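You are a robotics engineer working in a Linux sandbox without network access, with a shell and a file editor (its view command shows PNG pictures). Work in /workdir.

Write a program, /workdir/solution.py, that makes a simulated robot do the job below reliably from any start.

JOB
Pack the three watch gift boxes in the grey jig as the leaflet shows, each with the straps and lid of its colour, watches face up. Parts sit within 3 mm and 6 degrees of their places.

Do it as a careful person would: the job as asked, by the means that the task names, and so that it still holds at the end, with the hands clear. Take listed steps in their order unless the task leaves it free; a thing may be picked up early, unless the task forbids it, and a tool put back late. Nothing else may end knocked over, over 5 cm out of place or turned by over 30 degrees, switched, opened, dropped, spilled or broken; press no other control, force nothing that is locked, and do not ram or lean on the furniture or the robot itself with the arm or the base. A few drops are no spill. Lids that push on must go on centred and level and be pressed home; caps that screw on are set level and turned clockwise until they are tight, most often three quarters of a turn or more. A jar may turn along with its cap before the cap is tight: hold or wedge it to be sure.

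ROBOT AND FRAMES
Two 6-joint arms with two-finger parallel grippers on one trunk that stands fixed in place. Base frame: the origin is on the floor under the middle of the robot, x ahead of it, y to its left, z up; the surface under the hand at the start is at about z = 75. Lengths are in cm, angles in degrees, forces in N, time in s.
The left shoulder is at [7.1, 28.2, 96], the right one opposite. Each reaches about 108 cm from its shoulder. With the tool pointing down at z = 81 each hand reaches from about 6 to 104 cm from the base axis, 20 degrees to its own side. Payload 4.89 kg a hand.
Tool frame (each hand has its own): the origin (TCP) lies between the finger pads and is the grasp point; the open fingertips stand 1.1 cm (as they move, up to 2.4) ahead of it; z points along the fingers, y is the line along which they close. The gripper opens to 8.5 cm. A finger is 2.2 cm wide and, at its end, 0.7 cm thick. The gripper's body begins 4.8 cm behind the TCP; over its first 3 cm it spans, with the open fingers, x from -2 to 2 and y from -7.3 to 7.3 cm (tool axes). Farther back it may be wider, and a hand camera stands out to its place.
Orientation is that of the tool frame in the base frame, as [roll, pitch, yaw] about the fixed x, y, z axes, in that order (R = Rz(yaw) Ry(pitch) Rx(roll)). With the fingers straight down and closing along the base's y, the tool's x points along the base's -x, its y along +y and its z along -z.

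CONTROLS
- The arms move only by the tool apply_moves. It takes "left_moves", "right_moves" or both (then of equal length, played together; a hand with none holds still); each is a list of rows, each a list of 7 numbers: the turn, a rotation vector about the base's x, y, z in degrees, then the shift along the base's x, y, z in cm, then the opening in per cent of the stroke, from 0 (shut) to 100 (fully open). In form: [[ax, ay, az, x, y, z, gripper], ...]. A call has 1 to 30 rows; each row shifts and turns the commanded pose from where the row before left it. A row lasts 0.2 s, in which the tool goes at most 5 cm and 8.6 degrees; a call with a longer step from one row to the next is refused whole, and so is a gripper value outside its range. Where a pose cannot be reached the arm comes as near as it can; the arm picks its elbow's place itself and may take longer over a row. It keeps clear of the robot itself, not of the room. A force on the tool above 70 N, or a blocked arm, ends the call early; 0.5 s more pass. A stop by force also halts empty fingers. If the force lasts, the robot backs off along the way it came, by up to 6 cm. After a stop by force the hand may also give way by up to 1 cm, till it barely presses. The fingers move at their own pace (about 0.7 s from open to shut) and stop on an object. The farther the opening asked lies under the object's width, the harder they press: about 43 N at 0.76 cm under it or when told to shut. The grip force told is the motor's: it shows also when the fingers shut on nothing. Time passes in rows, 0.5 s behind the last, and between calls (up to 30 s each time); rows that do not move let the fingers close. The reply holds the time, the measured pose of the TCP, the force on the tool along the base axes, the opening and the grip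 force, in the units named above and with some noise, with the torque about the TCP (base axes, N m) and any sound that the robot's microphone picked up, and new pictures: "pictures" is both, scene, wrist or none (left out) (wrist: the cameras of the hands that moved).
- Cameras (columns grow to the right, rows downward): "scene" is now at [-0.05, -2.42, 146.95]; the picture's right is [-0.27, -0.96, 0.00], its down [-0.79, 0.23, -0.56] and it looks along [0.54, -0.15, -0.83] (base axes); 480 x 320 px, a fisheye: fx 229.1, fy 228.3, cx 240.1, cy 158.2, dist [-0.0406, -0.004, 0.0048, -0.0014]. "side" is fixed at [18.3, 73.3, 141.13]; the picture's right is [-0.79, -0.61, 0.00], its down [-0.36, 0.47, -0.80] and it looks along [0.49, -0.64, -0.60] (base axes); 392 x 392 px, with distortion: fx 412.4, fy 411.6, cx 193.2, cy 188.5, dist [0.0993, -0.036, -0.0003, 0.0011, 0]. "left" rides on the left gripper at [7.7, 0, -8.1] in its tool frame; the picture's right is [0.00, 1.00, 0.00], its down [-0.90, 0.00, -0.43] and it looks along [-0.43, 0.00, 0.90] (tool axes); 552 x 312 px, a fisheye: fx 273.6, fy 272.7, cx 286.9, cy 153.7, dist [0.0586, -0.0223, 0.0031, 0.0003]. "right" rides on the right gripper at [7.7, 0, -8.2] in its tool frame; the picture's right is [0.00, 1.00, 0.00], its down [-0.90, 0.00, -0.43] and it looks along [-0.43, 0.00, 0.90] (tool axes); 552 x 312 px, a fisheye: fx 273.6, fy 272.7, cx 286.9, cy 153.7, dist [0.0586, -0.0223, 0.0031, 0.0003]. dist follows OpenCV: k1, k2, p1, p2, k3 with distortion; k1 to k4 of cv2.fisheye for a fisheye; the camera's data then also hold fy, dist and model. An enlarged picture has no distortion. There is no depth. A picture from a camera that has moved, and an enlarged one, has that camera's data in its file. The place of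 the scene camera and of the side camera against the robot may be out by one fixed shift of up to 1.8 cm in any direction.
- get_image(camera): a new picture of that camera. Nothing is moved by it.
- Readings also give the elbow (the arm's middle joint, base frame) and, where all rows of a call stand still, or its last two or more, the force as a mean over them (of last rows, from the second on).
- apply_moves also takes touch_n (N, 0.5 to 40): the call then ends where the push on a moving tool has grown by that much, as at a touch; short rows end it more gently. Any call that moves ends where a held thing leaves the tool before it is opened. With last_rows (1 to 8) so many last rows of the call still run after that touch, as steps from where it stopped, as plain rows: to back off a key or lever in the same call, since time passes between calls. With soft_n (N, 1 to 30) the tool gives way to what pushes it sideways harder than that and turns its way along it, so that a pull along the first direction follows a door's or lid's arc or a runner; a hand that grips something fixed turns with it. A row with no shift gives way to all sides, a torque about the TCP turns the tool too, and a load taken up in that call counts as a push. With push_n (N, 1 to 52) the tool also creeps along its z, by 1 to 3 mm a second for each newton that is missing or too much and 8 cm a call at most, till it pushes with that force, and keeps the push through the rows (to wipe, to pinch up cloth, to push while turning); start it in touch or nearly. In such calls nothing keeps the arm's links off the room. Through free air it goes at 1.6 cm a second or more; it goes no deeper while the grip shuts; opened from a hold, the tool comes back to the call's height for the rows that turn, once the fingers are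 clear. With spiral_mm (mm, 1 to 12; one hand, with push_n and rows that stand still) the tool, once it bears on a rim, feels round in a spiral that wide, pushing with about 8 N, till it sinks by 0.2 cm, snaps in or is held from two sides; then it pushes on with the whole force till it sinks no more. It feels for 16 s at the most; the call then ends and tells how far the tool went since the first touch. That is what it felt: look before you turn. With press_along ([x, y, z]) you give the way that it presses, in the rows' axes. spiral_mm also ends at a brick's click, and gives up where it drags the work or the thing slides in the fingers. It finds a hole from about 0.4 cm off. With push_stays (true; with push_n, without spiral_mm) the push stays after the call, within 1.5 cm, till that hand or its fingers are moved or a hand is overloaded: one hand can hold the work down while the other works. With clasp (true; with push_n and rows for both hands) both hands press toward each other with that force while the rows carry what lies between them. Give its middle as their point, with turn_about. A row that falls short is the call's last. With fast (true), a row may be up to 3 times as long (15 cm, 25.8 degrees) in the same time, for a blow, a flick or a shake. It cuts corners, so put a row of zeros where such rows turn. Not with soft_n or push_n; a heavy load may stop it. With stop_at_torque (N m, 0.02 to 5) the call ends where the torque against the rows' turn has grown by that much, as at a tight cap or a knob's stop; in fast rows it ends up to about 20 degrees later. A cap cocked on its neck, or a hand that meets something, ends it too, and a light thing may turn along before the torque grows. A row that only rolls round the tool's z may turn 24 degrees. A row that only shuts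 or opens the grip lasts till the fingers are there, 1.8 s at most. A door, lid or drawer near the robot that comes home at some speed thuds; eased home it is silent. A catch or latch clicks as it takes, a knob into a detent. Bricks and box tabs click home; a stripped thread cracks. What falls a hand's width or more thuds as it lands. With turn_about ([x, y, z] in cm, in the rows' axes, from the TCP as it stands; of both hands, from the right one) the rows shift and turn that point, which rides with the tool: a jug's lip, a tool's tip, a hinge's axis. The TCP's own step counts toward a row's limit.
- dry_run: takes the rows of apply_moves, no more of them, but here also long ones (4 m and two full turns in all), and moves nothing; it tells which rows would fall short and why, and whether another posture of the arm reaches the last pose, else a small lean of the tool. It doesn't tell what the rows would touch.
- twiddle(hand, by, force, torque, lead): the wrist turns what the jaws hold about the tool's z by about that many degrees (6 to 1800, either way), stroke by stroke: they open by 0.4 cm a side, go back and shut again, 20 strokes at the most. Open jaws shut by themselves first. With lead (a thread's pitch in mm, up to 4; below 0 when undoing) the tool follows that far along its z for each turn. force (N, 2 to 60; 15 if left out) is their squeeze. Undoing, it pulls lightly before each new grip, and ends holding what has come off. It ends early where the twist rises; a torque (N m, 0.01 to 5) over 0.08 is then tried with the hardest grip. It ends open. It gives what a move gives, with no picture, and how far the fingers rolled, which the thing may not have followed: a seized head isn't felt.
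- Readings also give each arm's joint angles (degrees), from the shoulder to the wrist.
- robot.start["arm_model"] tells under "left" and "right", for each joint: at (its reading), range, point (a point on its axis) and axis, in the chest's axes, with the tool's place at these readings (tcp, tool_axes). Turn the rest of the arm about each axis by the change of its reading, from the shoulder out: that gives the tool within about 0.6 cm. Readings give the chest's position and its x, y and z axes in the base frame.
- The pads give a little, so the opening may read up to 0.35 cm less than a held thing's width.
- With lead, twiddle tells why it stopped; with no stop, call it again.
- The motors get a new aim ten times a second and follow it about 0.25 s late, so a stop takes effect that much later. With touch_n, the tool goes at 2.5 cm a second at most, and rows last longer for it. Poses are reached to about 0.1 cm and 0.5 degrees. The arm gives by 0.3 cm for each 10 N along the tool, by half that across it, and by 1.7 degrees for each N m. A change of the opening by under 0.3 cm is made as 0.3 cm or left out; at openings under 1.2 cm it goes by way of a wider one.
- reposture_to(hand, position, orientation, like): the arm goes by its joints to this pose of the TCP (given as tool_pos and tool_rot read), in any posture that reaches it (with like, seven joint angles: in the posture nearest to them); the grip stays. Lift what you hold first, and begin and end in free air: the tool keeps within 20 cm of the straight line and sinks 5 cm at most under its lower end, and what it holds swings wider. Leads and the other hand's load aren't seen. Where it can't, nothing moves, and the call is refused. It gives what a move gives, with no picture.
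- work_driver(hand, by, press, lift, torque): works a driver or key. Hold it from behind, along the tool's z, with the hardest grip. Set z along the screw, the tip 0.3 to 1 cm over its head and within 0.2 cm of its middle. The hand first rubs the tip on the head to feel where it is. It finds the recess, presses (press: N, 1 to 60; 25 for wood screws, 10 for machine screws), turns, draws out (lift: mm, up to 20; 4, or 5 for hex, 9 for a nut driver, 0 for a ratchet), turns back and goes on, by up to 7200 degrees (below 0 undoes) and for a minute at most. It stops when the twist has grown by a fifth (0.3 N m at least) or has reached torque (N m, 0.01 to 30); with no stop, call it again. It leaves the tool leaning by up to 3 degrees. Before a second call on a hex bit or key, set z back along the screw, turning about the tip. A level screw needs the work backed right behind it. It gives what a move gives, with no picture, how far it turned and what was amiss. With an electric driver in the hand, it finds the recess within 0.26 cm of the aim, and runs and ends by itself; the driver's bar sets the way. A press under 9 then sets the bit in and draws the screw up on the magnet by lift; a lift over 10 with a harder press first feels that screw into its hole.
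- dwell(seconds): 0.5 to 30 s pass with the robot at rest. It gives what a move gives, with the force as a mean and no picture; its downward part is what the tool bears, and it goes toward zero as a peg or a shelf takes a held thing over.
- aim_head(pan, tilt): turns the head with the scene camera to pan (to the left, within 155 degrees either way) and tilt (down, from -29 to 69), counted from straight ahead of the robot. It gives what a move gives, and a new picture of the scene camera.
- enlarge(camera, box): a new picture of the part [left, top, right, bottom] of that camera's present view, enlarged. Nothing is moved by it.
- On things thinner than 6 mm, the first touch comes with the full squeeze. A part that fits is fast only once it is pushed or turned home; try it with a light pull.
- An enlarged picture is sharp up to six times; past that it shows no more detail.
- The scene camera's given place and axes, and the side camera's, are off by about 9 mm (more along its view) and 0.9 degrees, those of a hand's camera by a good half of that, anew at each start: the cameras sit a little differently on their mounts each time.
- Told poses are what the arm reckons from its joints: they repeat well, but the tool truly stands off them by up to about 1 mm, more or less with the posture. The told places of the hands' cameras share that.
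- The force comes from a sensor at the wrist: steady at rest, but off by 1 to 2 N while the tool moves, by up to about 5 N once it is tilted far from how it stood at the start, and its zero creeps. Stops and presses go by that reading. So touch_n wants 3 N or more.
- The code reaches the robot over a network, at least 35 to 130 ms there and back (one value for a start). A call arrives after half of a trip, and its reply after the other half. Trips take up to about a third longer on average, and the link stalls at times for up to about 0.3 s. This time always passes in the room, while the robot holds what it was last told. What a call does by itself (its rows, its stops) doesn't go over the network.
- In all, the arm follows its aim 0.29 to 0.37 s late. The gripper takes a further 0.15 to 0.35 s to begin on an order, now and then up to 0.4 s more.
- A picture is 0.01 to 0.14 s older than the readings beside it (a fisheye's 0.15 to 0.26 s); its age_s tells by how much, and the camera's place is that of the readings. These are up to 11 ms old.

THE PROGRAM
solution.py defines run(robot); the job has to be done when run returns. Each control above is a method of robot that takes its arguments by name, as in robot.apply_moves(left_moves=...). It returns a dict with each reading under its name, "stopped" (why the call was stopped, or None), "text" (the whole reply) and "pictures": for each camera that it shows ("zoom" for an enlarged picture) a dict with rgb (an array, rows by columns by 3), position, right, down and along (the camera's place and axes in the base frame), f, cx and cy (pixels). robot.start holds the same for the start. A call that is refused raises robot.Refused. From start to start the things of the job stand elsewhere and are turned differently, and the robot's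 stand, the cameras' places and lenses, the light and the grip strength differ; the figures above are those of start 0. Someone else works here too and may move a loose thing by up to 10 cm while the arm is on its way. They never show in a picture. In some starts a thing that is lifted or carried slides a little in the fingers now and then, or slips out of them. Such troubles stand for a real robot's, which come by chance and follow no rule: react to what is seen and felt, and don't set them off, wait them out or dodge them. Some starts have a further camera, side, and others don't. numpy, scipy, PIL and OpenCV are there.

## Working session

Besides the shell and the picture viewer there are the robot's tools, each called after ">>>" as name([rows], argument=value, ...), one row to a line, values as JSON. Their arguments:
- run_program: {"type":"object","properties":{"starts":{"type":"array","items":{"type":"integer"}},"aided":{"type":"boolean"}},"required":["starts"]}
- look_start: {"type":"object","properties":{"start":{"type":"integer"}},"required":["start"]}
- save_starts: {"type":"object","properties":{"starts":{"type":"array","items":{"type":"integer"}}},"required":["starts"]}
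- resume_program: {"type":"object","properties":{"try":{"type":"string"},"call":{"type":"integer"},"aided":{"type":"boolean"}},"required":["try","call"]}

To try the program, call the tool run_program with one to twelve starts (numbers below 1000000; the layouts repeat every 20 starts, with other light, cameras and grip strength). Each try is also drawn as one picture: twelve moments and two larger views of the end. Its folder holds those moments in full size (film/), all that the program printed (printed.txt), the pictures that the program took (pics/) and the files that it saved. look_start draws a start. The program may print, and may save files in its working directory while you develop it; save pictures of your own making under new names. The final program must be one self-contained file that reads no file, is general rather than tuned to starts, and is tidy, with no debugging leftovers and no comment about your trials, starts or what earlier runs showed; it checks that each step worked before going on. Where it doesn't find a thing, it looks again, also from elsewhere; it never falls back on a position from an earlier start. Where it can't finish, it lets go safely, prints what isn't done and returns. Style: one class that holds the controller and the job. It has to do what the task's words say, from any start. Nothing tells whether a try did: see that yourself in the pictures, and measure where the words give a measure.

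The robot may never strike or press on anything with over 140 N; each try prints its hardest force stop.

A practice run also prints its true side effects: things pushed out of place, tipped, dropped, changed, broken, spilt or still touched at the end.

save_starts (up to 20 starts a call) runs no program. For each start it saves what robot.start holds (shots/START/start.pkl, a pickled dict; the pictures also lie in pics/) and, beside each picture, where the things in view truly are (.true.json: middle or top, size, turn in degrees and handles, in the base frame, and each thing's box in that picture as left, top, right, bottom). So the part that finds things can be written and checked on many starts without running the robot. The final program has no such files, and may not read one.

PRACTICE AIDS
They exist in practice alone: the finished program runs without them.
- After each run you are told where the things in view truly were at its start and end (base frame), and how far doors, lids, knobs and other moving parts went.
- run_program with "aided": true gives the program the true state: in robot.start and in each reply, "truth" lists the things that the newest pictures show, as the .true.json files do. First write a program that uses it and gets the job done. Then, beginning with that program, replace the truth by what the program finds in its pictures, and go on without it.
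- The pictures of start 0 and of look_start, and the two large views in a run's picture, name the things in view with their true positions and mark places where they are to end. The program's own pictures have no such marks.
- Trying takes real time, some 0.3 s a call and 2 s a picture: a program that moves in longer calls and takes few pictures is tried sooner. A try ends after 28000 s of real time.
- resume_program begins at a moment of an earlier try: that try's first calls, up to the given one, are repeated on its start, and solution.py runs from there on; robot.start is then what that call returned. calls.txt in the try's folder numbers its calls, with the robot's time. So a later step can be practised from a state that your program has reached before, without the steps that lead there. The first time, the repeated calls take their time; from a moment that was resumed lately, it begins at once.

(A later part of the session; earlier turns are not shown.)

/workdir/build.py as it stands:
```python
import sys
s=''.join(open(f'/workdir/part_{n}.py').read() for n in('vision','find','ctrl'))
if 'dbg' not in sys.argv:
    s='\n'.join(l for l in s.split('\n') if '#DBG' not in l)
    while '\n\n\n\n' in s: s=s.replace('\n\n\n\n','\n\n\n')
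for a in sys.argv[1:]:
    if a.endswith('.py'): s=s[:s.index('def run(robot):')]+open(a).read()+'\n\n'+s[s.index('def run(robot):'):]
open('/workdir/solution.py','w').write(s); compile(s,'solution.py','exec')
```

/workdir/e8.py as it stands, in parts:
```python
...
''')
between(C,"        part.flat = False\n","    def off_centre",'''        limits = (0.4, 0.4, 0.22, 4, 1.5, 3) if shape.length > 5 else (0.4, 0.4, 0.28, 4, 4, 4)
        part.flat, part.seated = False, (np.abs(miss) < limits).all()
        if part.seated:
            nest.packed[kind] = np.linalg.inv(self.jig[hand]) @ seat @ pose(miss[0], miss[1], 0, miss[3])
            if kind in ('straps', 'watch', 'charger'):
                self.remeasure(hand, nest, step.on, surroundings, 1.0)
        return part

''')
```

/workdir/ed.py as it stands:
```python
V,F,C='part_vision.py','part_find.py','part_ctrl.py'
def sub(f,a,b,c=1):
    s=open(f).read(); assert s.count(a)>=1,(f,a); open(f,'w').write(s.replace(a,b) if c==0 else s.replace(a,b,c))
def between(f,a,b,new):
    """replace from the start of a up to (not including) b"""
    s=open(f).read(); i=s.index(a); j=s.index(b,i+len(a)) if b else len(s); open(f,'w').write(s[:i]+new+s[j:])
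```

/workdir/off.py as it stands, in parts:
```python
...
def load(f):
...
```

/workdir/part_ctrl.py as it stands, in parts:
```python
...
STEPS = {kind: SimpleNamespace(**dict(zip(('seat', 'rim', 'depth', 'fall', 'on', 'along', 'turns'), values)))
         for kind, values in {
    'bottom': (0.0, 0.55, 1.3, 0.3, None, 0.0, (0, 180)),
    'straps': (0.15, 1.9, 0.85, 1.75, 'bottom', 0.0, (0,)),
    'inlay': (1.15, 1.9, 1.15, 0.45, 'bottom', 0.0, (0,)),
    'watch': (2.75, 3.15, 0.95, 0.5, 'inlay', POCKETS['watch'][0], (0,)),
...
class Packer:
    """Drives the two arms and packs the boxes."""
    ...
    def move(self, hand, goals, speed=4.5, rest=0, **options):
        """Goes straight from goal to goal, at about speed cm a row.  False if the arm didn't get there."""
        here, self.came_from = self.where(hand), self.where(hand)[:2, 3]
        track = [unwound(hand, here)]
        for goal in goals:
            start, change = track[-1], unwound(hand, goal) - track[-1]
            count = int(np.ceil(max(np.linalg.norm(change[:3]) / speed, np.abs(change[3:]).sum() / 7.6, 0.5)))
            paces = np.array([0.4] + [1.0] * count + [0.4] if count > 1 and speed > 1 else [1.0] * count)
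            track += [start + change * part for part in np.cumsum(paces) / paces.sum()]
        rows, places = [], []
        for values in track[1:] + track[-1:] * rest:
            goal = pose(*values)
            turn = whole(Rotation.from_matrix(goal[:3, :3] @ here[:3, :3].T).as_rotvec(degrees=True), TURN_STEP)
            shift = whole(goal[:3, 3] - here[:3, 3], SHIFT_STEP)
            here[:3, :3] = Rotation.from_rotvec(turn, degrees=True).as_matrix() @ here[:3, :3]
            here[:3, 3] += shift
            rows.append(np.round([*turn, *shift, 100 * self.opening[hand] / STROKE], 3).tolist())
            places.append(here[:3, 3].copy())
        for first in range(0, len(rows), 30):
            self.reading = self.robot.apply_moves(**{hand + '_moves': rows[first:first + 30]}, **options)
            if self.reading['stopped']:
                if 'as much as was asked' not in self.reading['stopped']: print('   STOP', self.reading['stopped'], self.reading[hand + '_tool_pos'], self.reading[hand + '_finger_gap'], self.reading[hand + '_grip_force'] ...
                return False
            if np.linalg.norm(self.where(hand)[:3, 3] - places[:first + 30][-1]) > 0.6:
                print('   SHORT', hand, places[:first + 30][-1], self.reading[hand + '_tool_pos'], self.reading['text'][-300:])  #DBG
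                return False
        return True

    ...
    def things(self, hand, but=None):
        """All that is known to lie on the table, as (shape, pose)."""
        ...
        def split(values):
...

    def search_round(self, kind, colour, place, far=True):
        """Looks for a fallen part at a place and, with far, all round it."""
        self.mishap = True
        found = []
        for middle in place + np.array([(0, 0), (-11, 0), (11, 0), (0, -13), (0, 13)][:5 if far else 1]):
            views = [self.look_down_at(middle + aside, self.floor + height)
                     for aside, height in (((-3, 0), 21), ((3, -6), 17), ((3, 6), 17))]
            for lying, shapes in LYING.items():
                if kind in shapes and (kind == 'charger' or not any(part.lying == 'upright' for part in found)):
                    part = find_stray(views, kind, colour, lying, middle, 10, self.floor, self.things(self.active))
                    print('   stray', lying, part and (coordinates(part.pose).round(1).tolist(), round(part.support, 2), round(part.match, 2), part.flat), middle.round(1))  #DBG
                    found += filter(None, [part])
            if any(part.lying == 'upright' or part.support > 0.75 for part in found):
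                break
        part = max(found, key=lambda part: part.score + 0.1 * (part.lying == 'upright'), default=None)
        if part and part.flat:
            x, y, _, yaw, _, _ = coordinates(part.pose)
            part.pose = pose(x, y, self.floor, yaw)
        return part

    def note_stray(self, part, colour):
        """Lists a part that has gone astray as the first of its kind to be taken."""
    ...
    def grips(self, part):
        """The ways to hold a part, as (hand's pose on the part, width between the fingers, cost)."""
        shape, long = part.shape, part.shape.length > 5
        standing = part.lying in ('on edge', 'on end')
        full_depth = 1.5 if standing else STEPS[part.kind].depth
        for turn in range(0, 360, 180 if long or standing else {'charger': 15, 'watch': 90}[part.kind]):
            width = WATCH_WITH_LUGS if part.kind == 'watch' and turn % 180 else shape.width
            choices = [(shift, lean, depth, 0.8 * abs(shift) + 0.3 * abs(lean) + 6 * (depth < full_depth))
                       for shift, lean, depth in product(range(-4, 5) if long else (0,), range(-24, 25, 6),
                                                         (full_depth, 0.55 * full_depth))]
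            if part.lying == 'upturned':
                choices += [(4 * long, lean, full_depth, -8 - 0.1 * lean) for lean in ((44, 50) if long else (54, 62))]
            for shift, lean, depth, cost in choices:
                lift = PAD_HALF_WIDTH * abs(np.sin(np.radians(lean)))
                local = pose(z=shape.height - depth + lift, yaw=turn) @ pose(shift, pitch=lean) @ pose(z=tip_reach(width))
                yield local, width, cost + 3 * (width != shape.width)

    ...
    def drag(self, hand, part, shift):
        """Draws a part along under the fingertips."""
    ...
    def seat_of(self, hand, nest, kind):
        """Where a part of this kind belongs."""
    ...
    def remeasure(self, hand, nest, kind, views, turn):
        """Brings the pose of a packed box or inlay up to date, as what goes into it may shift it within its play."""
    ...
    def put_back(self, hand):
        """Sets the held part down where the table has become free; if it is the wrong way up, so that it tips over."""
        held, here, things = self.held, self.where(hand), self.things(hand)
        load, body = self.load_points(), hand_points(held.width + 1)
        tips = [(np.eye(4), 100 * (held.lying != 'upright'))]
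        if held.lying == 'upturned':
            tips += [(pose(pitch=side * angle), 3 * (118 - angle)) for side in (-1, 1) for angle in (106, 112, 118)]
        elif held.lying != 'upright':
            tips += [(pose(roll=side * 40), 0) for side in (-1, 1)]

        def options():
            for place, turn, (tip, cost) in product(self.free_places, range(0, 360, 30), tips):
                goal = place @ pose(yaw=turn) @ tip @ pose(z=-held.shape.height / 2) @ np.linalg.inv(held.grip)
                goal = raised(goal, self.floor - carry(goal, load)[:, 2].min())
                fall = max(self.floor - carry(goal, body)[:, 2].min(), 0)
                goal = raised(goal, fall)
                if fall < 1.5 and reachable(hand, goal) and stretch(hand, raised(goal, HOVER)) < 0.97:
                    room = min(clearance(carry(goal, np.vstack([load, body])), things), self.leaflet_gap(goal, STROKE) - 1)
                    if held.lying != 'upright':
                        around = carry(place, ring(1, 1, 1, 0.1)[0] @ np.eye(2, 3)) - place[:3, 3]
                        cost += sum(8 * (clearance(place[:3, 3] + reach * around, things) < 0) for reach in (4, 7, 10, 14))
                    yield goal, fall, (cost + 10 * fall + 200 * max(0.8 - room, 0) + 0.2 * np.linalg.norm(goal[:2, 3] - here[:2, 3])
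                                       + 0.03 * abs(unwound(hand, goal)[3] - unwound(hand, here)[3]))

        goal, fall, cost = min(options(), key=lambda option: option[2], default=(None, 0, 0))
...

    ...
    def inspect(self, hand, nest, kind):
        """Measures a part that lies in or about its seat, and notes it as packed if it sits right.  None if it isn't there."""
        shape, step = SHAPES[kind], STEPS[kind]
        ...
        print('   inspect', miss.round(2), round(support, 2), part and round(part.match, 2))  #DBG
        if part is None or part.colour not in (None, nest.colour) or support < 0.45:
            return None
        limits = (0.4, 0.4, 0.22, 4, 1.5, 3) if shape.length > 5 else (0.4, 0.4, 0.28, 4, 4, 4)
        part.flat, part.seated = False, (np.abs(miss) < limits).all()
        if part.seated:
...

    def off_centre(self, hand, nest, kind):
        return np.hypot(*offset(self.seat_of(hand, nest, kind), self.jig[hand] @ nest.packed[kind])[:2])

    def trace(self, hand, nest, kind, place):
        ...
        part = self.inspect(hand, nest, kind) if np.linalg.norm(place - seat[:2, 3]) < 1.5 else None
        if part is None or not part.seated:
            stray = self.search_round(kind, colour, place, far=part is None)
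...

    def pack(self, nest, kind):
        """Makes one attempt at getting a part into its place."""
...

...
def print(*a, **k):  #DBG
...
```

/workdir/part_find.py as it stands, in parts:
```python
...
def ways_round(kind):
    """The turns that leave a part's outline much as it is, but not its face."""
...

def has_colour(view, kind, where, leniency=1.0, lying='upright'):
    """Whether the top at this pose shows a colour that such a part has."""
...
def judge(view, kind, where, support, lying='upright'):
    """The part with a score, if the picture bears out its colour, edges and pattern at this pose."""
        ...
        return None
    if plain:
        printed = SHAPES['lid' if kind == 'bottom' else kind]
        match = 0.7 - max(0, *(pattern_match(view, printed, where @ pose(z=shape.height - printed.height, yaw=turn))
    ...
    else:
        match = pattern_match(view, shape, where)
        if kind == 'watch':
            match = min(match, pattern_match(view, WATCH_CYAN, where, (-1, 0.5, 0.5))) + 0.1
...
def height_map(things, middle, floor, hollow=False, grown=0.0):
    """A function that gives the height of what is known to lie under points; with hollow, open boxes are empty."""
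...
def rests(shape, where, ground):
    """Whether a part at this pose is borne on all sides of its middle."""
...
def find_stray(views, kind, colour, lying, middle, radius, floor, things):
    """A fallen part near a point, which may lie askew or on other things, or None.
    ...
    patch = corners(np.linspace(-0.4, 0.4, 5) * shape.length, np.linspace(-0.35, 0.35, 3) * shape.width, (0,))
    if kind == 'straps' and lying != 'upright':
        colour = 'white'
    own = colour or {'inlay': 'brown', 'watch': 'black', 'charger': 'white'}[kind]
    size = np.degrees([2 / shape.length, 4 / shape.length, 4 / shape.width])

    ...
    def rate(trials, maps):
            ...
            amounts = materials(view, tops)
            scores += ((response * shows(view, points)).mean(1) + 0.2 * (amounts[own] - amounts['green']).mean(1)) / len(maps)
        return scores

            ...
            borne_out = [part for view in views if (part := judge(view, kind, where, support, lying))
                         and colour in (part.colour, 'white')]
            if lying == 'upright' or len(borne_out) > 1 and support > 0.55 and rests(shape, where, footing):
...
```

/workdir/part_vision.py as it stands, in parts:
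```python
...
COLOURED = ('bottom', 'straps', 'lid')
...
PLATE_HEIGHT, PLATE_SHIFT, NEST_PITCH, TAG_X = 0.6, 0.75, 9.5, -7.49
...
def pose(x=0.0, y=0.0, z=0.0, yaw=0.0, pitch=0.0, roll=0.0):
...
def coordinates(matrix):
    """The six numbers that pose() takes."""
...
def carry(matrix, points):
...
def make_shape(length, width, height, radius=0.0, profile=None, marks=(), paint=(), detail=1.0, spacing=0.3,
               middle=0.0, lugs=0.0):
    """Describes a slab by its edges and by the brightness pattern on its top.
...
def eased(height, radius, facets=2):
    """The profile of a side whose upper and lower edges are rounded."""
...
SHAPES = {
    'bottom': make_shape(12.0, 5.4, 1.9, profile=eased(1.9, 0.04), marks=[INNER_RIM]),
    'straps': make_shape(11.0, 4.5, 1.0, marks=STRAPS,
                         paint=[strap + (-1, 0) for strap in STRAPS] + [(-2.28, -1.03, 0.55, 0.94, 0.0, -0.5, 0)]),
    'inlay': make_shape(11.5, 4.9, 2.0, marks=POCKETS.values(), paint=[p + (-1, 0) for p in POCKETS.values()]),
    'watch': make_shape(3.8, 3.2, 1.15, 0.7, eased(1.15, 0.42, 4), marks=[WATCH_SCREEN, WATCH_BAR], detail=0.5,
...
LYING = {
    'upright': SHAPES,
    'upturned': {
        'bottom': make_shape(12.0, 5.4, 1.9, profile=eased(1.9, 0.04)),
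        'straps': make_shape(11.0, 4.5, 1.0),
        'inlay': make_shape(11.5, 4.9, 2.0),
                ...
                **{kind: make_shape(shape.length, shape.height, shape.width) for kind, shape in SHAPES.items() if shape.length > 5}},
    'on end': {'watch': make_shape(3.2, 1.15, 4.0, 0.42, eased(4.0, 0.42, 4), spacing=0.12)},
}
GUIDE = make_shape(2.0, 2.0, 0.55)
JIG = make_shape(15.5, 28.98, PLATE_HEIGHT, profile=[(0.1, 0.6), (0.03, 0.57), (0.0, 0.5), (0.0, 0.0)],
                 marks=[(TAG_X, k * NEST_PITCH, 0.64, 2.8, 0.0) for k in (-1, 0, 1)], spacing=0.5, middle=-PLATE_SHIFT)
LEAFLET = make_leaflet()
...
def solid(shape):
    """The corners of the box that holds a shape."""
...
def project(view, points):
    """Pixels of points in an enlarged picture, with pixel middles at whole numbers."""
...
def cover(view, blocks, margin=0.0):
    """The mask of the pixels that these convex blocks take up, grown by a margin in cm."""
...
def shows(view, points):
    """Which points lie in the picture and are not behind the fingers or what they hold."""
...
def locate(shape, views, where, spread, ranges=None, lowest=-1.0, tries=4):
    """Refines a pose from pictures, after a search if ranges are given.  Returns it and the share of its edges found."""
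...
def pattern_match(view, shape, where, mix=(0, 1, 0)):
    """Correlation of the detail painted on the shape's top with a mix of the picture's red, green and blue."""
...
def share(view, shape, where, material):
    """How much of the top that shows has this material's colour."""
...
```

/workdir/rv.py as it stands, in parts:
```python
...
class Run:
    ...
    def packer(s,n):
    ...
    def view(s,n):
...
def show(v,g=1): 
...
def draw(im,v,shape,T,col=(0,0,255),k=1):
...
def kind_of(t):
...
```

```bash
cd /workdir && export OMP_NUM_THREADS=1 && cat > e9.py <<'EOF'
from ed import *
between(C,"        part.flat, part.seated = False","    def off_centre",'''        part.flat = False
        if (np.abs(miss) < limits).all():
            nest.packed[kind] = np.linalg.inv(self.jig[hand]) @ seat @ pose(miss[0], miss[1], 0, miss[3])
            if kind in ('straps', 'watch', 'charger'):
                self.remeasure(hand, nest, step.on, surroundings, 1.0)
            if kind != 'straps' and self.off_centre(hand, nest, kind) > 0.24:
                del nest.packed[kind]
        return part

''')
sub(C,"part.colour not in (None, nest.colour) or support < 0.45:","part.colour not in (None, nest.colour) or support < 0.35 or part.score < 1:")
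between(C,"        if part is None or not part.seated:","    def pack(",'''        if kind not in nest.packed:
            stray = self.search_round(kind, colour, place, far=part is None)
            if stray and stray.lying == 'upright' and np.linalg.norm(stray.pose[:3, 3] - seat[:3, 3]) < 0.7:
                part = self.inspect(self.active, nest, kind)
            if stray and (part is None or stray.score > part.score - 0.1) and kind not in nest.packed:
                part = stray
        for _ in range(3):
            if kind == 'straps' and kind in nest.packed and self.off_centre(self.active, nest, kind) > 0.17:
                print('   nudge')  #DBG
                self.drag(self.active, part, (self.seat_of(self.active, nest, kind) - part.pose)[:2, 3])
                part = self.inspect(self.active, nest, kind)
        if kind not in nest.packed:
            self.note_stray(part, colour)

''')
EOF
python3 e9.py && python3 build.py dbg && cat > t9.py <<'EOF'
"""t9.py RUN...: replays the stray searches of aided runs (first triple after each drop) and compares with the truth"""
from rv import *
import re,time
def one(job):
    name,ns,kind,colour,middle=job
    r=Run(name); p=r.packer(ns[0]); views=[r.view(n) for n in ns]; t0=time.time(); out=[]
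    T=[t for n in ns for t in r.rec[n]['truth'] or [] if kind_of(t)==kind and (colour is None or colour in t['name'])]
    for lying,shapes in LYING.items():
        if kind in shapes:
            q=find_stray(views,kind,colour,lying,middle,10,p.floor,p.things(views[0].name))
            if q:
                c=carry(q.pose,(0,0,q.shape.height/2)); t=min(T,key=lambda t:np.linalg.norm(c-t['centre']),default=None)
                d=np.linalg.norm(c-t['centre']) if t else 99
                out.append('%s d%.1f tilt%s s%.2f/%.2f'%(lying,d,t and t['tilt'],q.support,q.score))
    return '%s v%d %s: %s'%(name[-3:],ns[0],kind,'; '.join(out))
if __name__=='__main__':
    jobs=[]
    for d in sorted(glob.glob('runs/'+sys.argv[1]+'*')):
        fresh=False
        for l in open(d+'/log.txt'):
            m=re.search(r'(bottom|straps|inlay|watch|charger|lid) (\w+) ([\d.]+)$',l)
            if m: kind,colour=m[1],m[2] if m[1] in COLOURED else None
            if 'DROP' in l or 'left the tool' in l: fresh=True
            m=re.search(r'\[v(\d+)\] +\[v(\d+)\] +\[v(\d+)\] +stray upright.*\[ *([-\d.]+) +([-\d.]+) *\]$',l)
            if m and (fresh or m[1] in sys.argv[2:]): jobs.append((d[5:],[int(m[k]) for k in (1,2,3)],kind,colour,np.array([float(m[4]),float(m[5])]))); fresh=False
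    from multiprocessing import Pool
    cv2.setNumThreads(1)
    with Pool(2) as P:
        for s in P.imap(one,jobs): print(s)
EOF
time python3 t9.py 023 274 278 | sed -E 's/([ [/s-])0\./\1./g'
```

```text
306 v28 bottom: upright d0.0 tilt12 s.72/1.02; upturned d0.1 tilt12 s.74/1.04
306 v41 bottom: upright d0.1 tilt3 s.74/1.04; upturned d0.1 tilt3 s.97/1.27
306 v79 straps: upright d0.1 tilt10 s.86/1.39
306 v96 straps: upright d0.1 tilt0 s.88/1.82
306 v119 inlay: upright d0.0 tilt21 s.89/1.42; upturned d1.2 tilt21 s.68/.90
306 v135 inlay: upright d0.1 tilt20 s.92/1.43; upturned d1.2 tilt20 s.66/.85
306 v151 inlay: upright d0.0 tilt5 s.93/1.59; upturned d1.1 tilt5 s.75/1.00
306 v167 watch: upright d0.1 tilt14 s.78/1.35; upturned d0.7 tilt14 s.70/.86
306 v219 charger: upright d0.1 tilt24 s.87/1.40
306 v265 lid: upright d0.0 tilt0 s.81/1.35
306 v274 lid: 
306 v278 lid: 
306 v422 lid: upright d99.0 tiltNone s.86/1.38
309 v28 bottom: upright d0.0 tilt15 s.77/1.07; upturned d0.3 tilt15 s.71/1.01
309 v41 bottom: upright d0.1 tilt4 s.73/1.03; upturned d0.1 tilt4 s.92/1.22
309 v55 bottom: upright d0.0 tilt4 s.71/1.01; upturned d0.0 tilt4 s.87/1.17
309 v70 straps: upright d0.1 tilt8 s.87/1.40
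309 v86 straps: upright d0.1 tilt18 s.87/1.40; upturned d7.4 tilt18 s.64/.94
309 v102 straps: upright d0.1 tilt0 s.88/1.77
309 v118 inlay: upright d0.0 tilt28 s.88/1.44
309 v134 inlay: upright d0.1 tilt0 s.82/1.69
309 v150 inlay: upright d0.1 tilt13 s.88/1.43
309 v173 watch: upright d0.1 tilt0 s.80/1.37; upturned d4.2 tilt0 s.68/.98; on edge d4.6 tilt0 s.65/1.14; on end d4.3 tilt0 s.64/.92
309 v195 watch: upright d0.1 tilt12 s.76/1.27; upturned d9.0 tilt12 s.65/.86; on edge d8.0 tilt12 s.74/1.28; on end d8.0 tilt12 s.57/1.01
309 v220 watch: upright d0.1 tilt0 s.75/1.70
309 v248 charger: upright d0.1 tilt0 s.90/1.87
309 v280 charger: upright d0.1 tilt0 s.84/1.74
309 v286 charger: upright d0.1 tilt0 s.88/1.84
309 v339 lid: upright d0.0 tilt0 s.82/1.71
310 v28 bottom: upright d0.1 tilt21 s.67/.97; upturned d0.1 tilt21 s.82/1.12
310 v41 bottom: upright d0.1 tilt0 s.74/1.04; upturned d0.1 tilt0 s.84/1.14
310 v50 bottom: upright d0.1 tilt3 s.66/.96; upturned d0.1 tilt3 s.79/1.09
310 v72 straps: upright d0.1 tilt9 s.83/1.36
310 v95 inlay: upright d0.1 tilt15 s.93/1.44; upturned d1.2 tilt15 s.70/.90
310 v111 inlay: upright d0.1 tilt18 s.88/1.36
310 v127 inlay: upright d0.1 tilt17 s.88/1.32; upturned d1.3 tilt17 s.61/.90
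310 v143 watch: upturned d6.1 tilt0 s.79/1.09; on edge d5.3 tilt0 s.74/1.01; on end d5.3 tilt0 s.57/.84
310 v197 watch: upright d0.2 tilt0 s.84/1.42; upturned d8.9 tilt90 s.79/1.09; on edge d8.3 tilt0 s.66/.92; on end d8.6 tilt0 s.63/1.04
310 v321 charger: upright d0.1 tilt0 s.64/1.33
310 v361 lid: upright d0.1 tilt33 s.64/.83
314 v46 straps: upright d0.0 tilt17 s.91/1.43; upturned d12.5 tilt17 s.59/.89
314 v62 straps: upright d0.1 tilt14 s.85/1.39
314 v85 inlay: upright d0.1 tilt17 s.85/1.34; upturned d1.1 tilt17 s.60/.80
314 v101 inlay: upright d0.1 tilt33 s.91/1.44; upturned d1.2 tilt33 s.76/.92
314 v124 watch: upright d0.1 tilt0 s.79/1.76; upturned d5.4 tilt0 s.60/.90; on edge d5.4 tilt0 s.73/1.33
314 v176 charger: upright d0.1 tilt0 s.85/1.78
314 v236 lid: upright d99.0 tiltNone s.88/1.40
real	6m18.223s
user	11m55.612s
sys	0m25.018s
```

```bash
cd /workdir && export OMP_NUM_THREADS=1 && cat > e10.py <<'EOF'
from ed import *
sub(V,"GUIDE = make_shape(2.0, 2.0, 0.55)\n","GUIDE = make_shape(2.0, 2.0, 0.55)\nTAG = make_shape(1.28, 5.6, 0.0)\n")
sub(F,"def has_colour(view,",'''def material_of(kind, colour, lying='upright'):
    """The material that shows most on a part."""
    if kind == 'straps' and lying != 'upright':
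        return 'white'
    return {'inlay': 'brown', 'watch': 'black', 'charger': 'white'}.get(kind, colour)


def has_colour(view,''')
sub(F,"""    if kind == 'straps' and lying != 'upright':
        colour = 'white'
    own = colour or {'inlay': 'brown', 'watch': 'black', 'charger': 'white'}[kind]
""","""    own = material_of(kind, colour, lying)
""")
sub(F,"colour in (part.colour, 'white')]","(part.colour == colour or own == 'white')]")
sub(F,"""            scores += ((response * shows(view, points)).mean(1) + 0.2 * (amounts[own] - amounts['green']).mean(1)) / len(maps)
""","""            colouring = amounts[own] * shows(view, tops) - amounts['green']
            scores += ((response * shows(view, points)).mean(1) + 0.2 * colouring.mean(1)) / len(maps)
""")
sub(C,"    def search_round(self",'''    def without_known(self, view, material):
        """The picture with the known things of this material marked as hidden."""
        jig = self.jig[view.name]
        things = [(part.shape, part.pose, material_of(part.kind, part.colour, part.lying)) for part in self.loose]
        for nest in self.nests:
            things.append((TAG, jig @ nest.place @ pose(TAG_X), nest.colour))
            things += [(SHAPES[kind], jig @ where, material_of(kind, nest.colour)) for kind, where in nest.packed.items()]
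        hidden = np.zeros(view.clear.shape, bool)
        for shape, where, own in sorted(things, key=lambda thing: thing[1][2, 3] + thing[0].height):
            hidden[cover(view, [carry(where, solid(shape))], 0.15 * (own == material))] = own == material
        return SimpleNamespace(**{**vars(view), 'clear': view.clear * ~hidden})

    def search_round(self''')
sub(C,"""                    part = find_stray(views, kind, colour, lying, middle, 10, self.floor, self.things(self.active))
""","""                    material = material_of(kind, colour, lying)
                    shown = views if lying == 'upright' else [self.without_known(view, material) for view in views]
                    part = find_stray(shown, kind, colour, lying, middle, 10, self.floor, self.things(self.active))
""")
sub('t9.py',"q=find_stray(views,kind","q=find_stray(views if lying=='upright' else [p.without_known(v,material_of(kind,colour,lying)) for v in views],kind")
sub('t9.py',"if m and (fresh or m[1] in sys.argv[2:]):","if m and (fresh or m[1] in sys.argv[2:] or 'all' in sys.argv) and (kind in sys.argv or not set(sys.argv)&set(STEPS)):")
EOF
python3 e10.py && python3 build.py dbg && time python3 t9.py 023 watch | sed -E 's/([ [/s-])0\./\1./g'
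```

```text
306 v167 watch: upright d0.1 tilt14 s.78/1.35
309 v173 watch: upright d0.1 tilt0 s.80/1.37; upturned d0.7 tilt0 s.60/.77; on edge d1.3 tilt0 s.60/.87
309 v195 watch: upright d0.1 tilt12 s.76/1.27
309 v220 watch: upright d0.1 tilt0 s.74/1.70
310 v143 watch: 
310 v197 watch: upright d0.2 tilt0 s.84/1.42; upturned d0.5 tilt0 s.64/.86; on edge d1.5 tilt0 s.57/.73; on end d1.4 tilt0 s.67/.78
314 v124 watch: upright d0.1 tilt0 s.79/1.76
real	1m50.947s
user	3m3.437s
sys	0m6.982s
```

```bash
cd /workdir && export OMP_NUM_THREADS=1 && cat > x2.py <<'EOF'
from rv import *
r=Run('023_start310'); p=r.packer(143); views=[p.without_known(r.view(n),'black') for n in (143,144,145)]
sh=LYING['on end']['watch']; T=pose(50.3,22.3,75,86)
w,s=locate(sh,views,T,(.3,.3,.3,3,5,5),(.4,.4,0,0,0,0),tries=2); print(coordinates(w),s)
ims=[]
for v in views:
    print(judge(v,'watch',w,s,'on end') is not None, [round(share(v,sh,w,m),2) for m in ('black','neutral','green','pink')], shows(v,carry(w,sh.face[::5,::5])).mean(), pattern_match(v,SHAPES['watch'],w@pose(z=sh.height-1.15)))
    u=project(v,carry(w,[(0,0,2)]))[0]; k=4
    im=cv2.resize(show(v,.7),None,fx=k,fy=k,interpolation=cv2.INTER_CUBIC); draw(im,v,sh,w,k=k)
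    im=cv2.copyMakeBorder(im,200,200,200,200,0); x,y=(u*k).astype(int); ims.append(im[y+50:y+350,x:x+400])
cv2.imwrite('v.png',np.hstack(ims))
print(rests(sh,w,height_map(p.things(views[0].name),T[:2,3],75,grown=.3)))
EOF
python3 x2.py
```

```text
[50.25 22.32 74.76 85.8  -0.01  0.08] 0.7250527126209246
False [0.76, 0.99, 0.0, 0.01] 1.0 0.03809072822332382
False [0.9, 0.98, 0.0, 0.02] 1.0 0.02201816253364086
False [0.73, 1.0, 0.0, 0.0] 1.0 0.022049525752663612
True
```

View /workdir/v.png

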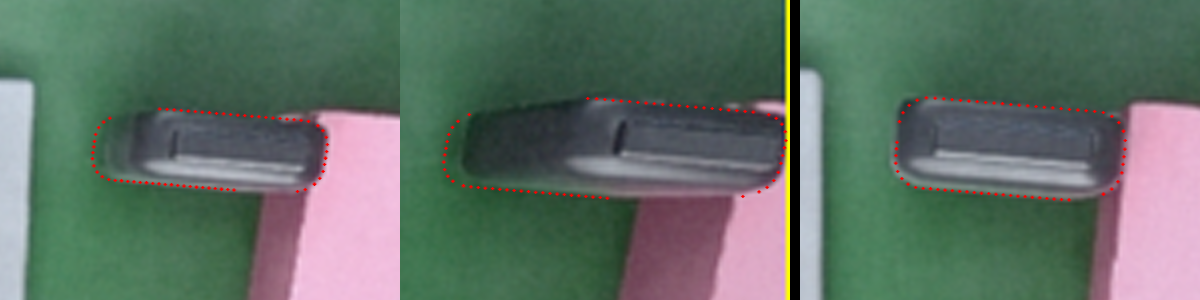

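```bash
cd /workdir && export OMP_NUM_THREADS=1 && cat > e11.py <<'EOF'
from ed import *
sub(V,"make_shape(3.2, 1.15, 4.0, 0.42, eased(4.0, 0.42, 4), spacing=0.12)","make_shape(3.2, 1.15, 3.8, 0.42, eased(3.8, 0.42, 4), spacing=0.12)")
between(F,"    if plain:\n        printed","    else:\n        match = pattern_match",'''    if lying in STANDING:
        match = 0.6
    elif plain:
        printed = SHAPES['lid' if kind == 'bottom' else kind]
        likeness = max(pattern_match(view, printed, where @ pose(z=shape.height - printed.height, yaw=turn)) for turn in ways_round(kind))
        match = 0.7 - max(likeness - 0.2 * (lying != 'upright'), 0) - 0.5 * share(view, shape, where, 'white') * (kind == 'bottom')
''')
sub(V,"GUIDE = make_shape","STANDING = ('on edge', 'on end')\nGUIDE = make_shape")
sub(C,"standing = part.lying in ('on edge', 'on end')","standing = part.lying in STANDING")
sub(C,"elif held.lying != 'upright':\n            tips","if held.lying in STANDING:\n            tips")
EOF
python3 e11.py && python3 build.py dbg && python3 t9.py 023_start310 watch | sed -E 's/([ [/s-])0\./\1./g'; cat > flips.py <<'EOF'
# practice harness: turns some parts over before they are packed
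_find, _put_back = Packer.find, Packer.put_back
FLIPPED = Counter()
def find(self, kind, colour):
    part = _find(self, kind, colour)
    done = sum(kind in nest.packed for nest in self.nests)
    if part and not FLIPPED[kind, done] and (done == 0 or kind in ('watch', 'charger') and done == 1):
        FLIPPED[kind, done] += 1
        part.lying = 'upturned'
        print('   DROP flip')
    return part
Packer.find = find
EOF
python3 build.py dbg flips.py
```

```text
310 v143 watch: 
310 v197 watch: upright d0.2 tilt0 s.84/1.42; upturned d0.5 tilt0 s.64/.94; on edge d8.7 tilt0 s.73/.93; on end d1.4 tilt0 s.60/.80
```

>>> run_program(starts=[315,317], aided=true)

```text
start 315: the program ran to its end; ended at 1585 s after 797 calls; force stops 0; side effects: none; picture: runs/025_start315/film.png
truly, at the start (base frame, cm): black box bottom middle [54.8, 24.0, 75.9], turned 172.0 degrees; black strap pack middle [47.3, -58.6, 75.5], turned -118.0 degrees; brown box inlay middle [69.7, -32.1, 76.0], turned 92.0 degrees; finished smartwatch middle [50.2, -5.6, 75.6], turned -29.0 degrees; round white charger middle [48.0, -15.3, 75.5], turned -129.0 degrees; black box lid middle [80.2, 33.1, 76.2], turned -94.0 degrees; pink box bottom middle [55.9, 42.4, 75.9], turned 127.0 degrees; pink strap pack middle [45.8, -30.3, 75.5], turned 81.0 degrees; brown box inlay middle [63.6, -45.3, 76.0], turned -95.0 degrees; finished smartwatch middle [41.8, -8.2, 75.6], turned -132.0 degrees; round white charger middle [41.6, -15.0, 75.5], turned -10.0 degrees; pink box lid middle [66.7, 11.3, 76.2], turned 51.0 degrees; blue box bottom middle [44.8, 6.1, 75.9], turned -67.0 degrees; blue strap pack middle [51.1, -45.7, 75.5], turned -150.0 degrees; brown box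 inlay middle [76.8, -57.5, 76.0], turned -137.0 degrees; finished smartwatch middle [41.5, -39.2, 75.6], turned 81.0 degrees
truly, at the end (base frame, cm): black box bottom middle [62.5, -0.5, 76.5], turned 90.0 degrees; black strap pack middle [62.6, -0.5, 76.3], turned -91.0 degrees; brown box inlay middle [62.6, -0.4, 77.8], turned -90.0 degrees; finished smartwatch middle [64.9, -9.9, 78.9], turned -90.0 degrees; round white charger middle [59.6, -0.5, 78.9], turned -126.0 degrees; black box lid middle [62.6, -0.4, 78.7], turned -90.0 degrees; pink box bottom middle [62.5, -10.0, 76.5], turned 90.0 degrees; pink strap pack middle [62.4, -9.9, 76.3], turned -90.0 degrees; brown box inlay middle [50.2, -56.6, 80.8], turned -90.0 degrees; finished smartwatch middle [65.0, -0.4, 78.9], turned -89.0 degrees; round white charger middle [59.5, -10.0, 78.9], turned -177.0 degrees; pink box lid middle [62.4, -9.9, 78.7], turned 90.0 degrees; blue box bottom middle [62.5, -19.5, 76.5], turned -90.0 degrees; blue strap pack middle [62.5, -19.5, 76.3], turned -90.0 degrees; brown box inlay middle [62.5, -9.9, 77.8], turned -90.0 degrees; finished smartwatch middle [42.0, -35.5, 76.6], turned 170.0 degrees
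Not done: the inlay of the blue box
Not done: the watch of the blue box
Not done: the charger of the blue box
Not done: the lid of the blue box

start 317: the program ran to its end; ended at 1717 s after 855 calls; force stops 3, the hardest at 346 N; side effects: pressed on green bench with the arm or base; picture: runs/025_start317/film.png
truly, at the start (base frame, cm): black box bottom middle [59.6, 36.3, 75.9], turned -90.0 degrees; black strap pack middle [55.2, -43.3, 75.5], turned 44.0 degrees; brown box inlay middle [73.4, -17.1, 76.0], turned 85.0 degrees; finished smartwatch middle [85.7, 10.7, 75.6], turned -161.0 degrees; round white charger middle [54.9, -7.1, 75.5], turned 148.0 degrees; black box lid middle [80.4, 55.2, 76.2], turned -55.0 degrees; pink box bottom middle [56.1, 44.8, 75.9], turned -91.0 degrees; pink strap pack middle [59.3, -17.4, 75.5], turned 79.0 degrees; brown box inlay middle [84.4, -14.8, 76.0], turned 5.0 degrees; finished smartwatch middle [82.5, 3.9, 75.6], turned 149.0 degrees; round white charger middle [49.9, -16.4, 75.5], turned -81.0 degrees; pink box lid middle [80.0, 23.6, 76.2], turned 52.0 degrees; blue box bottom middle [60.8, 54.8, 75.9], turned 109.0 degrees; blue strap pack middle [49.3, -29.1, 75.5], turned 2.0 degrees; brown box inlay middle [69.4, -37.4, 76.0], turned -163.0 degrees; finished smartwatch middle [52.4, 5.0, 75.6], turned -146.0 degrees
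truly, at the end (base frame, cm): black box bottom middle [72.5, 14.5, 76.5], turned 90.0 degrees; black strap pack middle [72.5, 14.5, 76.3], turned -89.0 degrees; brown box inlay middle [72.5, 14.5, 77.8], turned -90.0 degrees; finished smartwatch middle [74.8, -4.5, 78.9], turned -90.0 degrees; round white charger middle [69.6, 5.0, 78.9], turned 147.0 degrees; black box lid middle [61.3, 54.2, 76.2], turned -8.0 degrees; pink box bottom middle [72.5, 4.9, 76.5], turned -90.0 degrees; pink strap pack middle [72.5, 5.0, 76.3], turned -90.0 degrees; brown box inlay middle [72.5, -4.5, 77.8], turned -90.0 degrees; finished smartwatch middle [74.9, 14.5, 78.9], turned -90.0 degrees; round white charger middle [49.7, -29.5, 76.4], turned -86.0 degrees; pink box lid middle [80.0, 23.6, 76.2], turned 52.0 degrees; blue box bottom middle [72.5, -4.5, 76.5], turned 90.0 degrees; blue strap pack middle [72.5, -4.5, 76.3], turned -90.0 degrees; brown box inlay middle [72.5, 5.0, 77.8], turned -90.0 degrees; finished smartwatch middle [74.9, 4.9, 78.9], turned -90.0 degrees
Not done: the left arm could not be drawn back
Not done: the charger of the blue box
Not done: the lid of the black box
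Not done: the lid of the pink box
Not done: the lid of the blue box
```

```bash
cd /workdir; python3 dr.py 025; grep -a -B7 -A2 "STOP" runs/025_start317/log.txt | sed -E 's/ +/ /g; s/([ [-])0\./\1./g; s/ or \[.*\] \.[0-9]+//' | cut -c1-230 | head -50
```

```text
== 025_start315 Not done: the lid of the blue box
   bot black D back - upt askew | back flat | d; str black D back SHORT SHORT flat | d; inl black D back SHORT SHORT - - askew | gone askew | SLIP flat | mov gone | d; inl blue ; wat black D back flat | gone | SLIP flat | d; wat pink D back SHORT - - - - - | d; cha black D flat | d; cha pink D back SHORT flat upt | d; lid black D back SLIP flat | d
== 025_start317 stops so far: 3, the hardest at 346 N
   bot black D back flat | d; str black D back flat | d; inl black D back - upt | back flat | d; inl blue d d; wat black D back flat | d; wat pink D back flat | d; cha black D back SLIP flat | d; cha pink D back SHORT SHORT SHORT - SHORT SHORT SHORT - SHORT SHORT SHORT - SHORT SHORT SHORT - SHORT SHORT SHORT askew | gone - askew | mov ref | d; cha blue ; lid black D back - upt - - upt - - upt | back SHORT STOP STOP STOP - SHORT SHORT SHORT - SHORT SHORT SHORT - SHORT SHORT SHORT - SHORT SHORT SHORT - | SHORT S
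 base [ .01 -.01 -.03] .62 1.0
charger black 890.6
 DROP flip
 [v175] seen left [57.27 22.18 74.98 -. ] .87 .94 grasp [ 2. -. 62.] 3.9 -15.0
 [v176] grip 2.72 17.4 [1.9, -1.4, .7] bias .19
 [v177] first [-.01 -.03 . -. . -. ] .89 17.0
 put back at [ 49.9 32.2 78.3 -.9 -44.1 -.4] .4 42
 STOP stopped in row 4 (left hand): the held thing left the tool; the commanded pose is now the measured one [59.36, 22.17, 83.71] 2.36 .0 907.0
 [v178] [v179] [v180] stray upright ([57.4, 22.1, 75.0, 60.7, -1.3, -3.4], .75, .97, True) [57.3 22.1]
 stray upturned None [57.3 22.1]
--
 SHORT left [62.54 51.95 85.89] [62.92, 53.8, 85.15] e: .0
right_joint angles: [-26.7, -7.5, .0, 121.5, 113.8, 89.7, -27.0]
right_elbow: [1.29, -38.91, 138.1]
left joints allow a turn about the tool's z of: [140.0, -120.0]
chest position: [.01, -.03, 95.99]
chest axes: [[1.0, .0, .0], [.0, 1.0, .0], [.0, .0, 1.0]]
head pan, tilt: [7.9, 51.2]
 STOP stopped in row 2 (left hand): the force on the tool passed its limit at 261 N (the readings are from after the stop); the commanded pose is now the measured one [68.4, 58.88, 93.19] 8.44 .0 1592.7
 [v331] STOP stopped in row 1 (left hand): the force on the tool passed its limit at 346 N (the readings are from after the stop); the commanded pose is now the measured one [74.59, 66.68, 85.29] 7.4 .1 1594.7
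 [v332] STOP stopped in row 3 (left hand): the force on the tool passed its limit at 202 N (the readings are from after the stop); the commanded pose is now the measured one [74.51, 69.26, 82.94] 8.28 .0 1595.8
 [v333] stray upright None [64.1 59.2]
 stray upturned None [64.1 59.2]
```

```bash
cd /workdir && python3 - <<'EOF'
from ed import *
sub(C,"self.reading[hand + '_tool_pos'], self.reading['text'][-300:])  #DBG","self.reading[hand + '_tool_pos'], self.reading[hand + '_tool_rot'], self.reading[hand + '_joint angles'], self.reading['text'].split('\\n')[0][:260])  #DBG")
EOF
for s in 315 317; do grep -a -E "^(bottom|straps|inlay|watch|charger|lid) |put back|SHORT|^(left|right)_joint|grasp \[.* [456][0-9]\.\]" runs/025_start$s/log.txt | sed -E 's/ +/ /g; s/([ [-])0\./\1./g' | grep -a -B2 -A3 "put back" | grep -av "^--" | awk '!/^(bottom|straps|inlay|watch|charger|lid) / || 1' | cut -c1-120 | grep -av "^[a-z]* [a-z]* [0-9.]*$" | head -42; echo; done; tail -n 3 runs/025_start317/calls.txt; ls runs/025_start317
```

```text
 [v25] seen left [54.8 23.92 74.98 82.41] .5 .7 grasp [ 6. . 50.] 6.5 -12.9
 put back at [ 54.2 19.7 84.8 82.1 -68.5 .7] 0 18
 [v34] seen left [ 54.25 19.75 75. -97.5 ] .63 .7 grasp [ -6. 180. 50.] 6.5 -12.9
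 put back at [ 54.2 19.6 84.8 81.8 -68.5 .7] 0 17
 [v59] seen right [ 47.34 -58.59 75.03 -28.36] .87 .94 grasp [ 6. . 50.] 5.6 -13.5
 put back at [ 42.9 -58.7 84.2 1.2 -68.6 .6] 0 19
 SHORT right [ 42.93 -58.69 86.71] [44.64, -59.19, 89.83] far as the arm can: row 25 (row 25: the arm would meet the rob
 SHORT right [ 42.84 -59.09 91.52] [43.89, -59.16, 90.52] s the arm can: row 2 (row 2: the arm would meet the robot's bo
 [v89] seen right [ 63.68 -45.27 75.14 -5.23] .89 .97 grasp [ 5. -. 44.] 6.0 -13.1
 put back at [ 43.1 -58.7 85. 1.5 -68.8 .1] 0 24
 SHORT right [ 43.15 -58.67 87.54] [47.35, -56.61, 90.24] can: row 21 (row 21: the arm would meet the robot's body; shor
 SHORT right [ 45.45 -56.6 91.74] [47.01, -56.53, 90.37] arm can: row 1 (row 1: the arm would meet the robot's body; sho
 [v176] seen right [ 42.04 -8.35 75.38 -42.09] .63 1.02 grasp [ 2. . 62.] 4.3 -14.5
 put back at [ 61.7 -43.9 79.5 -35.7 -50.1 .4] 1.5 40
 [v206] seen right [ 41.52 -39.25 74.99 171.34] .63 1.02 grasp [ -2. 180. 62.] 4.3 -14.9
 put back at [ 39.3 -38.9 79.5 -8.8 -49.9 .1] 1.5 34
 SHORT right [ 39.37 -38.95 82.05] [40.41, -39.06, 82.94] far as the arm can: row 17 (row 17: the arm would meet the rob
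 [v273] seen right [ 41.68 -15. 75.09 . ] .79 .94 grasp [ 2. . 62.] 3.9 -15.0
 put back at [ 39.2 -38.9 78.4 -8.3 -44. -.4] .3 44
 SHORT right [ 39.23 -38.89 80.84] [40.24, -33.84, 82.59] the arm can: row 19 (row 19: the arm would meet the robot's bo
 [v306] seen left [80.22 33.07 74.93 -3.79] .59 .93 grasp [ -5. 180. 44.] 6.5 -11.2
 put back at [ 59.1 41.1 85.5 157.8 -67.7 -.6] 0 22

 [v25] seen left [59.47 36.3 75.06 .24] .72 .69 grasp [ 6. -. 50.] 6.5 -13.5
 put back at [ 55.7 38.5 84.7 -29.4 -68. -.5] 0 27
 [v50] seen right [ 55.23 -43.28 74.94 134.06] .99 .91 grasp [ -6. 180. 50.] 5.6 -13.3
 put back at [ 56.5 -38.9 84.2 -105.8 -68.6 .1] 0 20
 [v80] seen right [ 73.45 -17.1 74.98 175.24] .97 .94 grasp [ 6. -. 50.] 6.0 -11.9
 put back at [ 53.5 -31.3 84.4 152.3 -68.7 -.1] 0 13
 [v86] seen right [ 53.09 -31.14 74.96 -27.59] .93 .7 grasp [ 6. . 50.] 6.0 -13.5
 put back at [ 53.4 -36.7 84.9 -45.2 -64.7 -.8] 0 28
 put back at [ 52.2 32.1 77.4 -30.8 -.6 -. ] 0 116
 [v140] seen left [ 52.36 5.11 75.17 -56.19] .81 .93 grasp [ 2. . 54.] 4.3 -13.6
 put back at [ 53.5 3.5 77.5 -56.3 54. .1] 0 108
 [v175] seen left [57.27 22.18 74.98 -. ] .87 .94 grasp [ 2. -. 62.] 3.9 -15.0
 put back at [ 49.9 32.2 78.3 -.9 -44.1 -.4] .4 42
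 [v207] seen right [ 49.93 -16.39 75. . ] .75 .87 grasp [ 2. -. 62.] 3.9 -15.0
 put back at [ 47.1 -29.1 78.3 2.7 -43.9 -.3] .2 41
 SHORT right [ 48.16 -29.09 96. ] [45.37, -29.28, 86.66] r as the arm can: row 3 (row 3: the arm would meet the robot's 
 [v210] SHORT right [ 54.67 -35.18 91.96] [45.37, -29.28, 86.65] d as far as the arm can: row 1 (row 1: the arm would me
 [v211] SHORT right [ 54.67 -23.18 91.95] [45.37, -29.28, 86.65] d as far as the arm can: row 1 (row 1: the arm would me
 [v310] seen left [80.35 55.21 75.1 34.84] .74 .89 grasp [ -5. 180. 44.] 6.5 -11.6
 put back at [ 63. 57.3 85.4 -131.1 -67.7 -.4] 0 21
 [v328] seen left [ 63.94 58.23 74.96 -131.69] .72 .7 grasp [ -6. 180. 50.] 6.5 -13.2
 put back at [ 63.1 54.3 85.1 78.7 -68.8 -.8] 0 3
 SHORT left [62.54 51.95 85.89] [62.92, 53.8, 85.15] e: .0
right_joint angles: [-26.7, -7.5, .0, 121.5, 113.8, 89.7, -27.0]
 SHORT left [61.61 63.66 95.94] [79.88, 72.52, 95.54] about the tool's z of: [.0, -50.0]

853 1715.1 s apply_moves
854 1716.1 s apply_moves
855 1717.0 s apply_moves
calls.txt
film
film.png
log.txt
pics
printed.txt
solution.py
views.pkl
```

```bash
cd /workdir && python3 -c "
import pickle,glob,numpy as np
np.set_printoptions(suppress=True,precision=2)
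s=pickle.load(open(sorted(glob.glob('shots/*/start.pkl'))[0],'rb'))
m=s['arm_model']['left']
print(type(m), m.keys() if isinstance(m,dict) else len(m))
print(m)
"; grep -a -A3 "lid black 15" runs/025_start317/log.txt | cut -c1-150 | head; cat body.py | head -30
```

```text
<class 'dict'> dict_keys(['at', 'range', 'point', 'axis', 'slides', 'tcp', 'tool_axes'])
{'at': [-4.65, 13.48, 0.0, 82.78, 96.38, 90.06, -4.72], 'range': [[-170.0, 170.0], [-95.0, 112.0], [0.0, 0.0], [2.0, 164.0], [-66.0, 273.0], [-170.0, 170.0], [-175.0, 175.0]], 'point': [[6.0, 42.0, 0.0], [7.12, 28.25, 0.0], [7.12, 28.25, 0.0], [15.93, 42.1, 41.33], [54.77, 45.26, 37.05], [55.8, 32.6, 37.05], [65.79, 33.42, 27.07]], 'axis': [[0.0, 0.0, -1.0], [-0.081, 0.9967, 0.0], [0.0, 0.0, 0.0], [-0.081, 0.9967, 0.0], [0.081, -0.9967, 0.0], [0.9967, 0.081, 0.0021], [-0.002, -0.0012, 1.0]], 'slides': [False, False, False, False, False, False, False], 'tcp': [65.82, 33.44, 12.87], 'tool_axes': [[-1.0, 0.0013, -0.002], [0.0013, 1.0, 0.0012], [0.002, 0.0012, -1.0]]}
lid black 1544.1
   [v328]   seen left [  63.94   58.23   74.96 -131.69] 0.72 0.7 grasp [ -6. 180.  50.] 6.5 -13.2
   [v329]   grip 5.33 11.7 [2.5, -0.9, 1.2] bias 0.15
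   [v330]   first [ 0.04 -0.   -0.06 -0.44 -0.59  0.  ] 0.6 or [ 0.17  0.02 -0.15 -0.47 -0.17 -0.05] 0.69 11.9
def both(d,L,Rr,R):
    rows={}
    n=1
    for h,p in(('left',L),('right',Rr)):
        dd=np.array(p)-d.p[h]; rv=Rot.from_matrix(R@d.R[h].T).as_rotvec(degrees=True)
        n=max(n,int(np.ceil(np.linalg.norm(dd)/4.8)),int(np.ceil(np.linalg.norm(rv)/8.4))); rows[h]=np.r_[rv,dd]; d.p[h]=np.array(p,float); d.R[h]=R
    r=d.r.apply_moves(**{h+'_moves':[[*map(float,v/n),100]]*n+[[0,0,0,0,0,0,100]]*2 for h,v in rows.items()})
    err=[np.round(np.array(r[h+'_tool_pos'])-d.p[h],1).tolist() for h in rows]
    if r['stopped'] or np.abs(err).max()>.3: print(L,Rr,err,r['stopped'])
def run(robot):
    d=D(robot)
    both(d,[*d.p['left'][:2],106],[*d.p['right'][:2],106],DOWN)
    T=Ry(20)@DOWN
    for x,(a,b) in [(50,(16,-48)),(72,(16,-48)),(92,(16,-48)),(92,(48,-16)),(72,(48,-16)),(50,(48,-16))]:
        both(d,[x,a,106],[x,b,106],T)
        for h in('left','right'): robot.enlarge(camera=h,box=[131,0,443,312])
```

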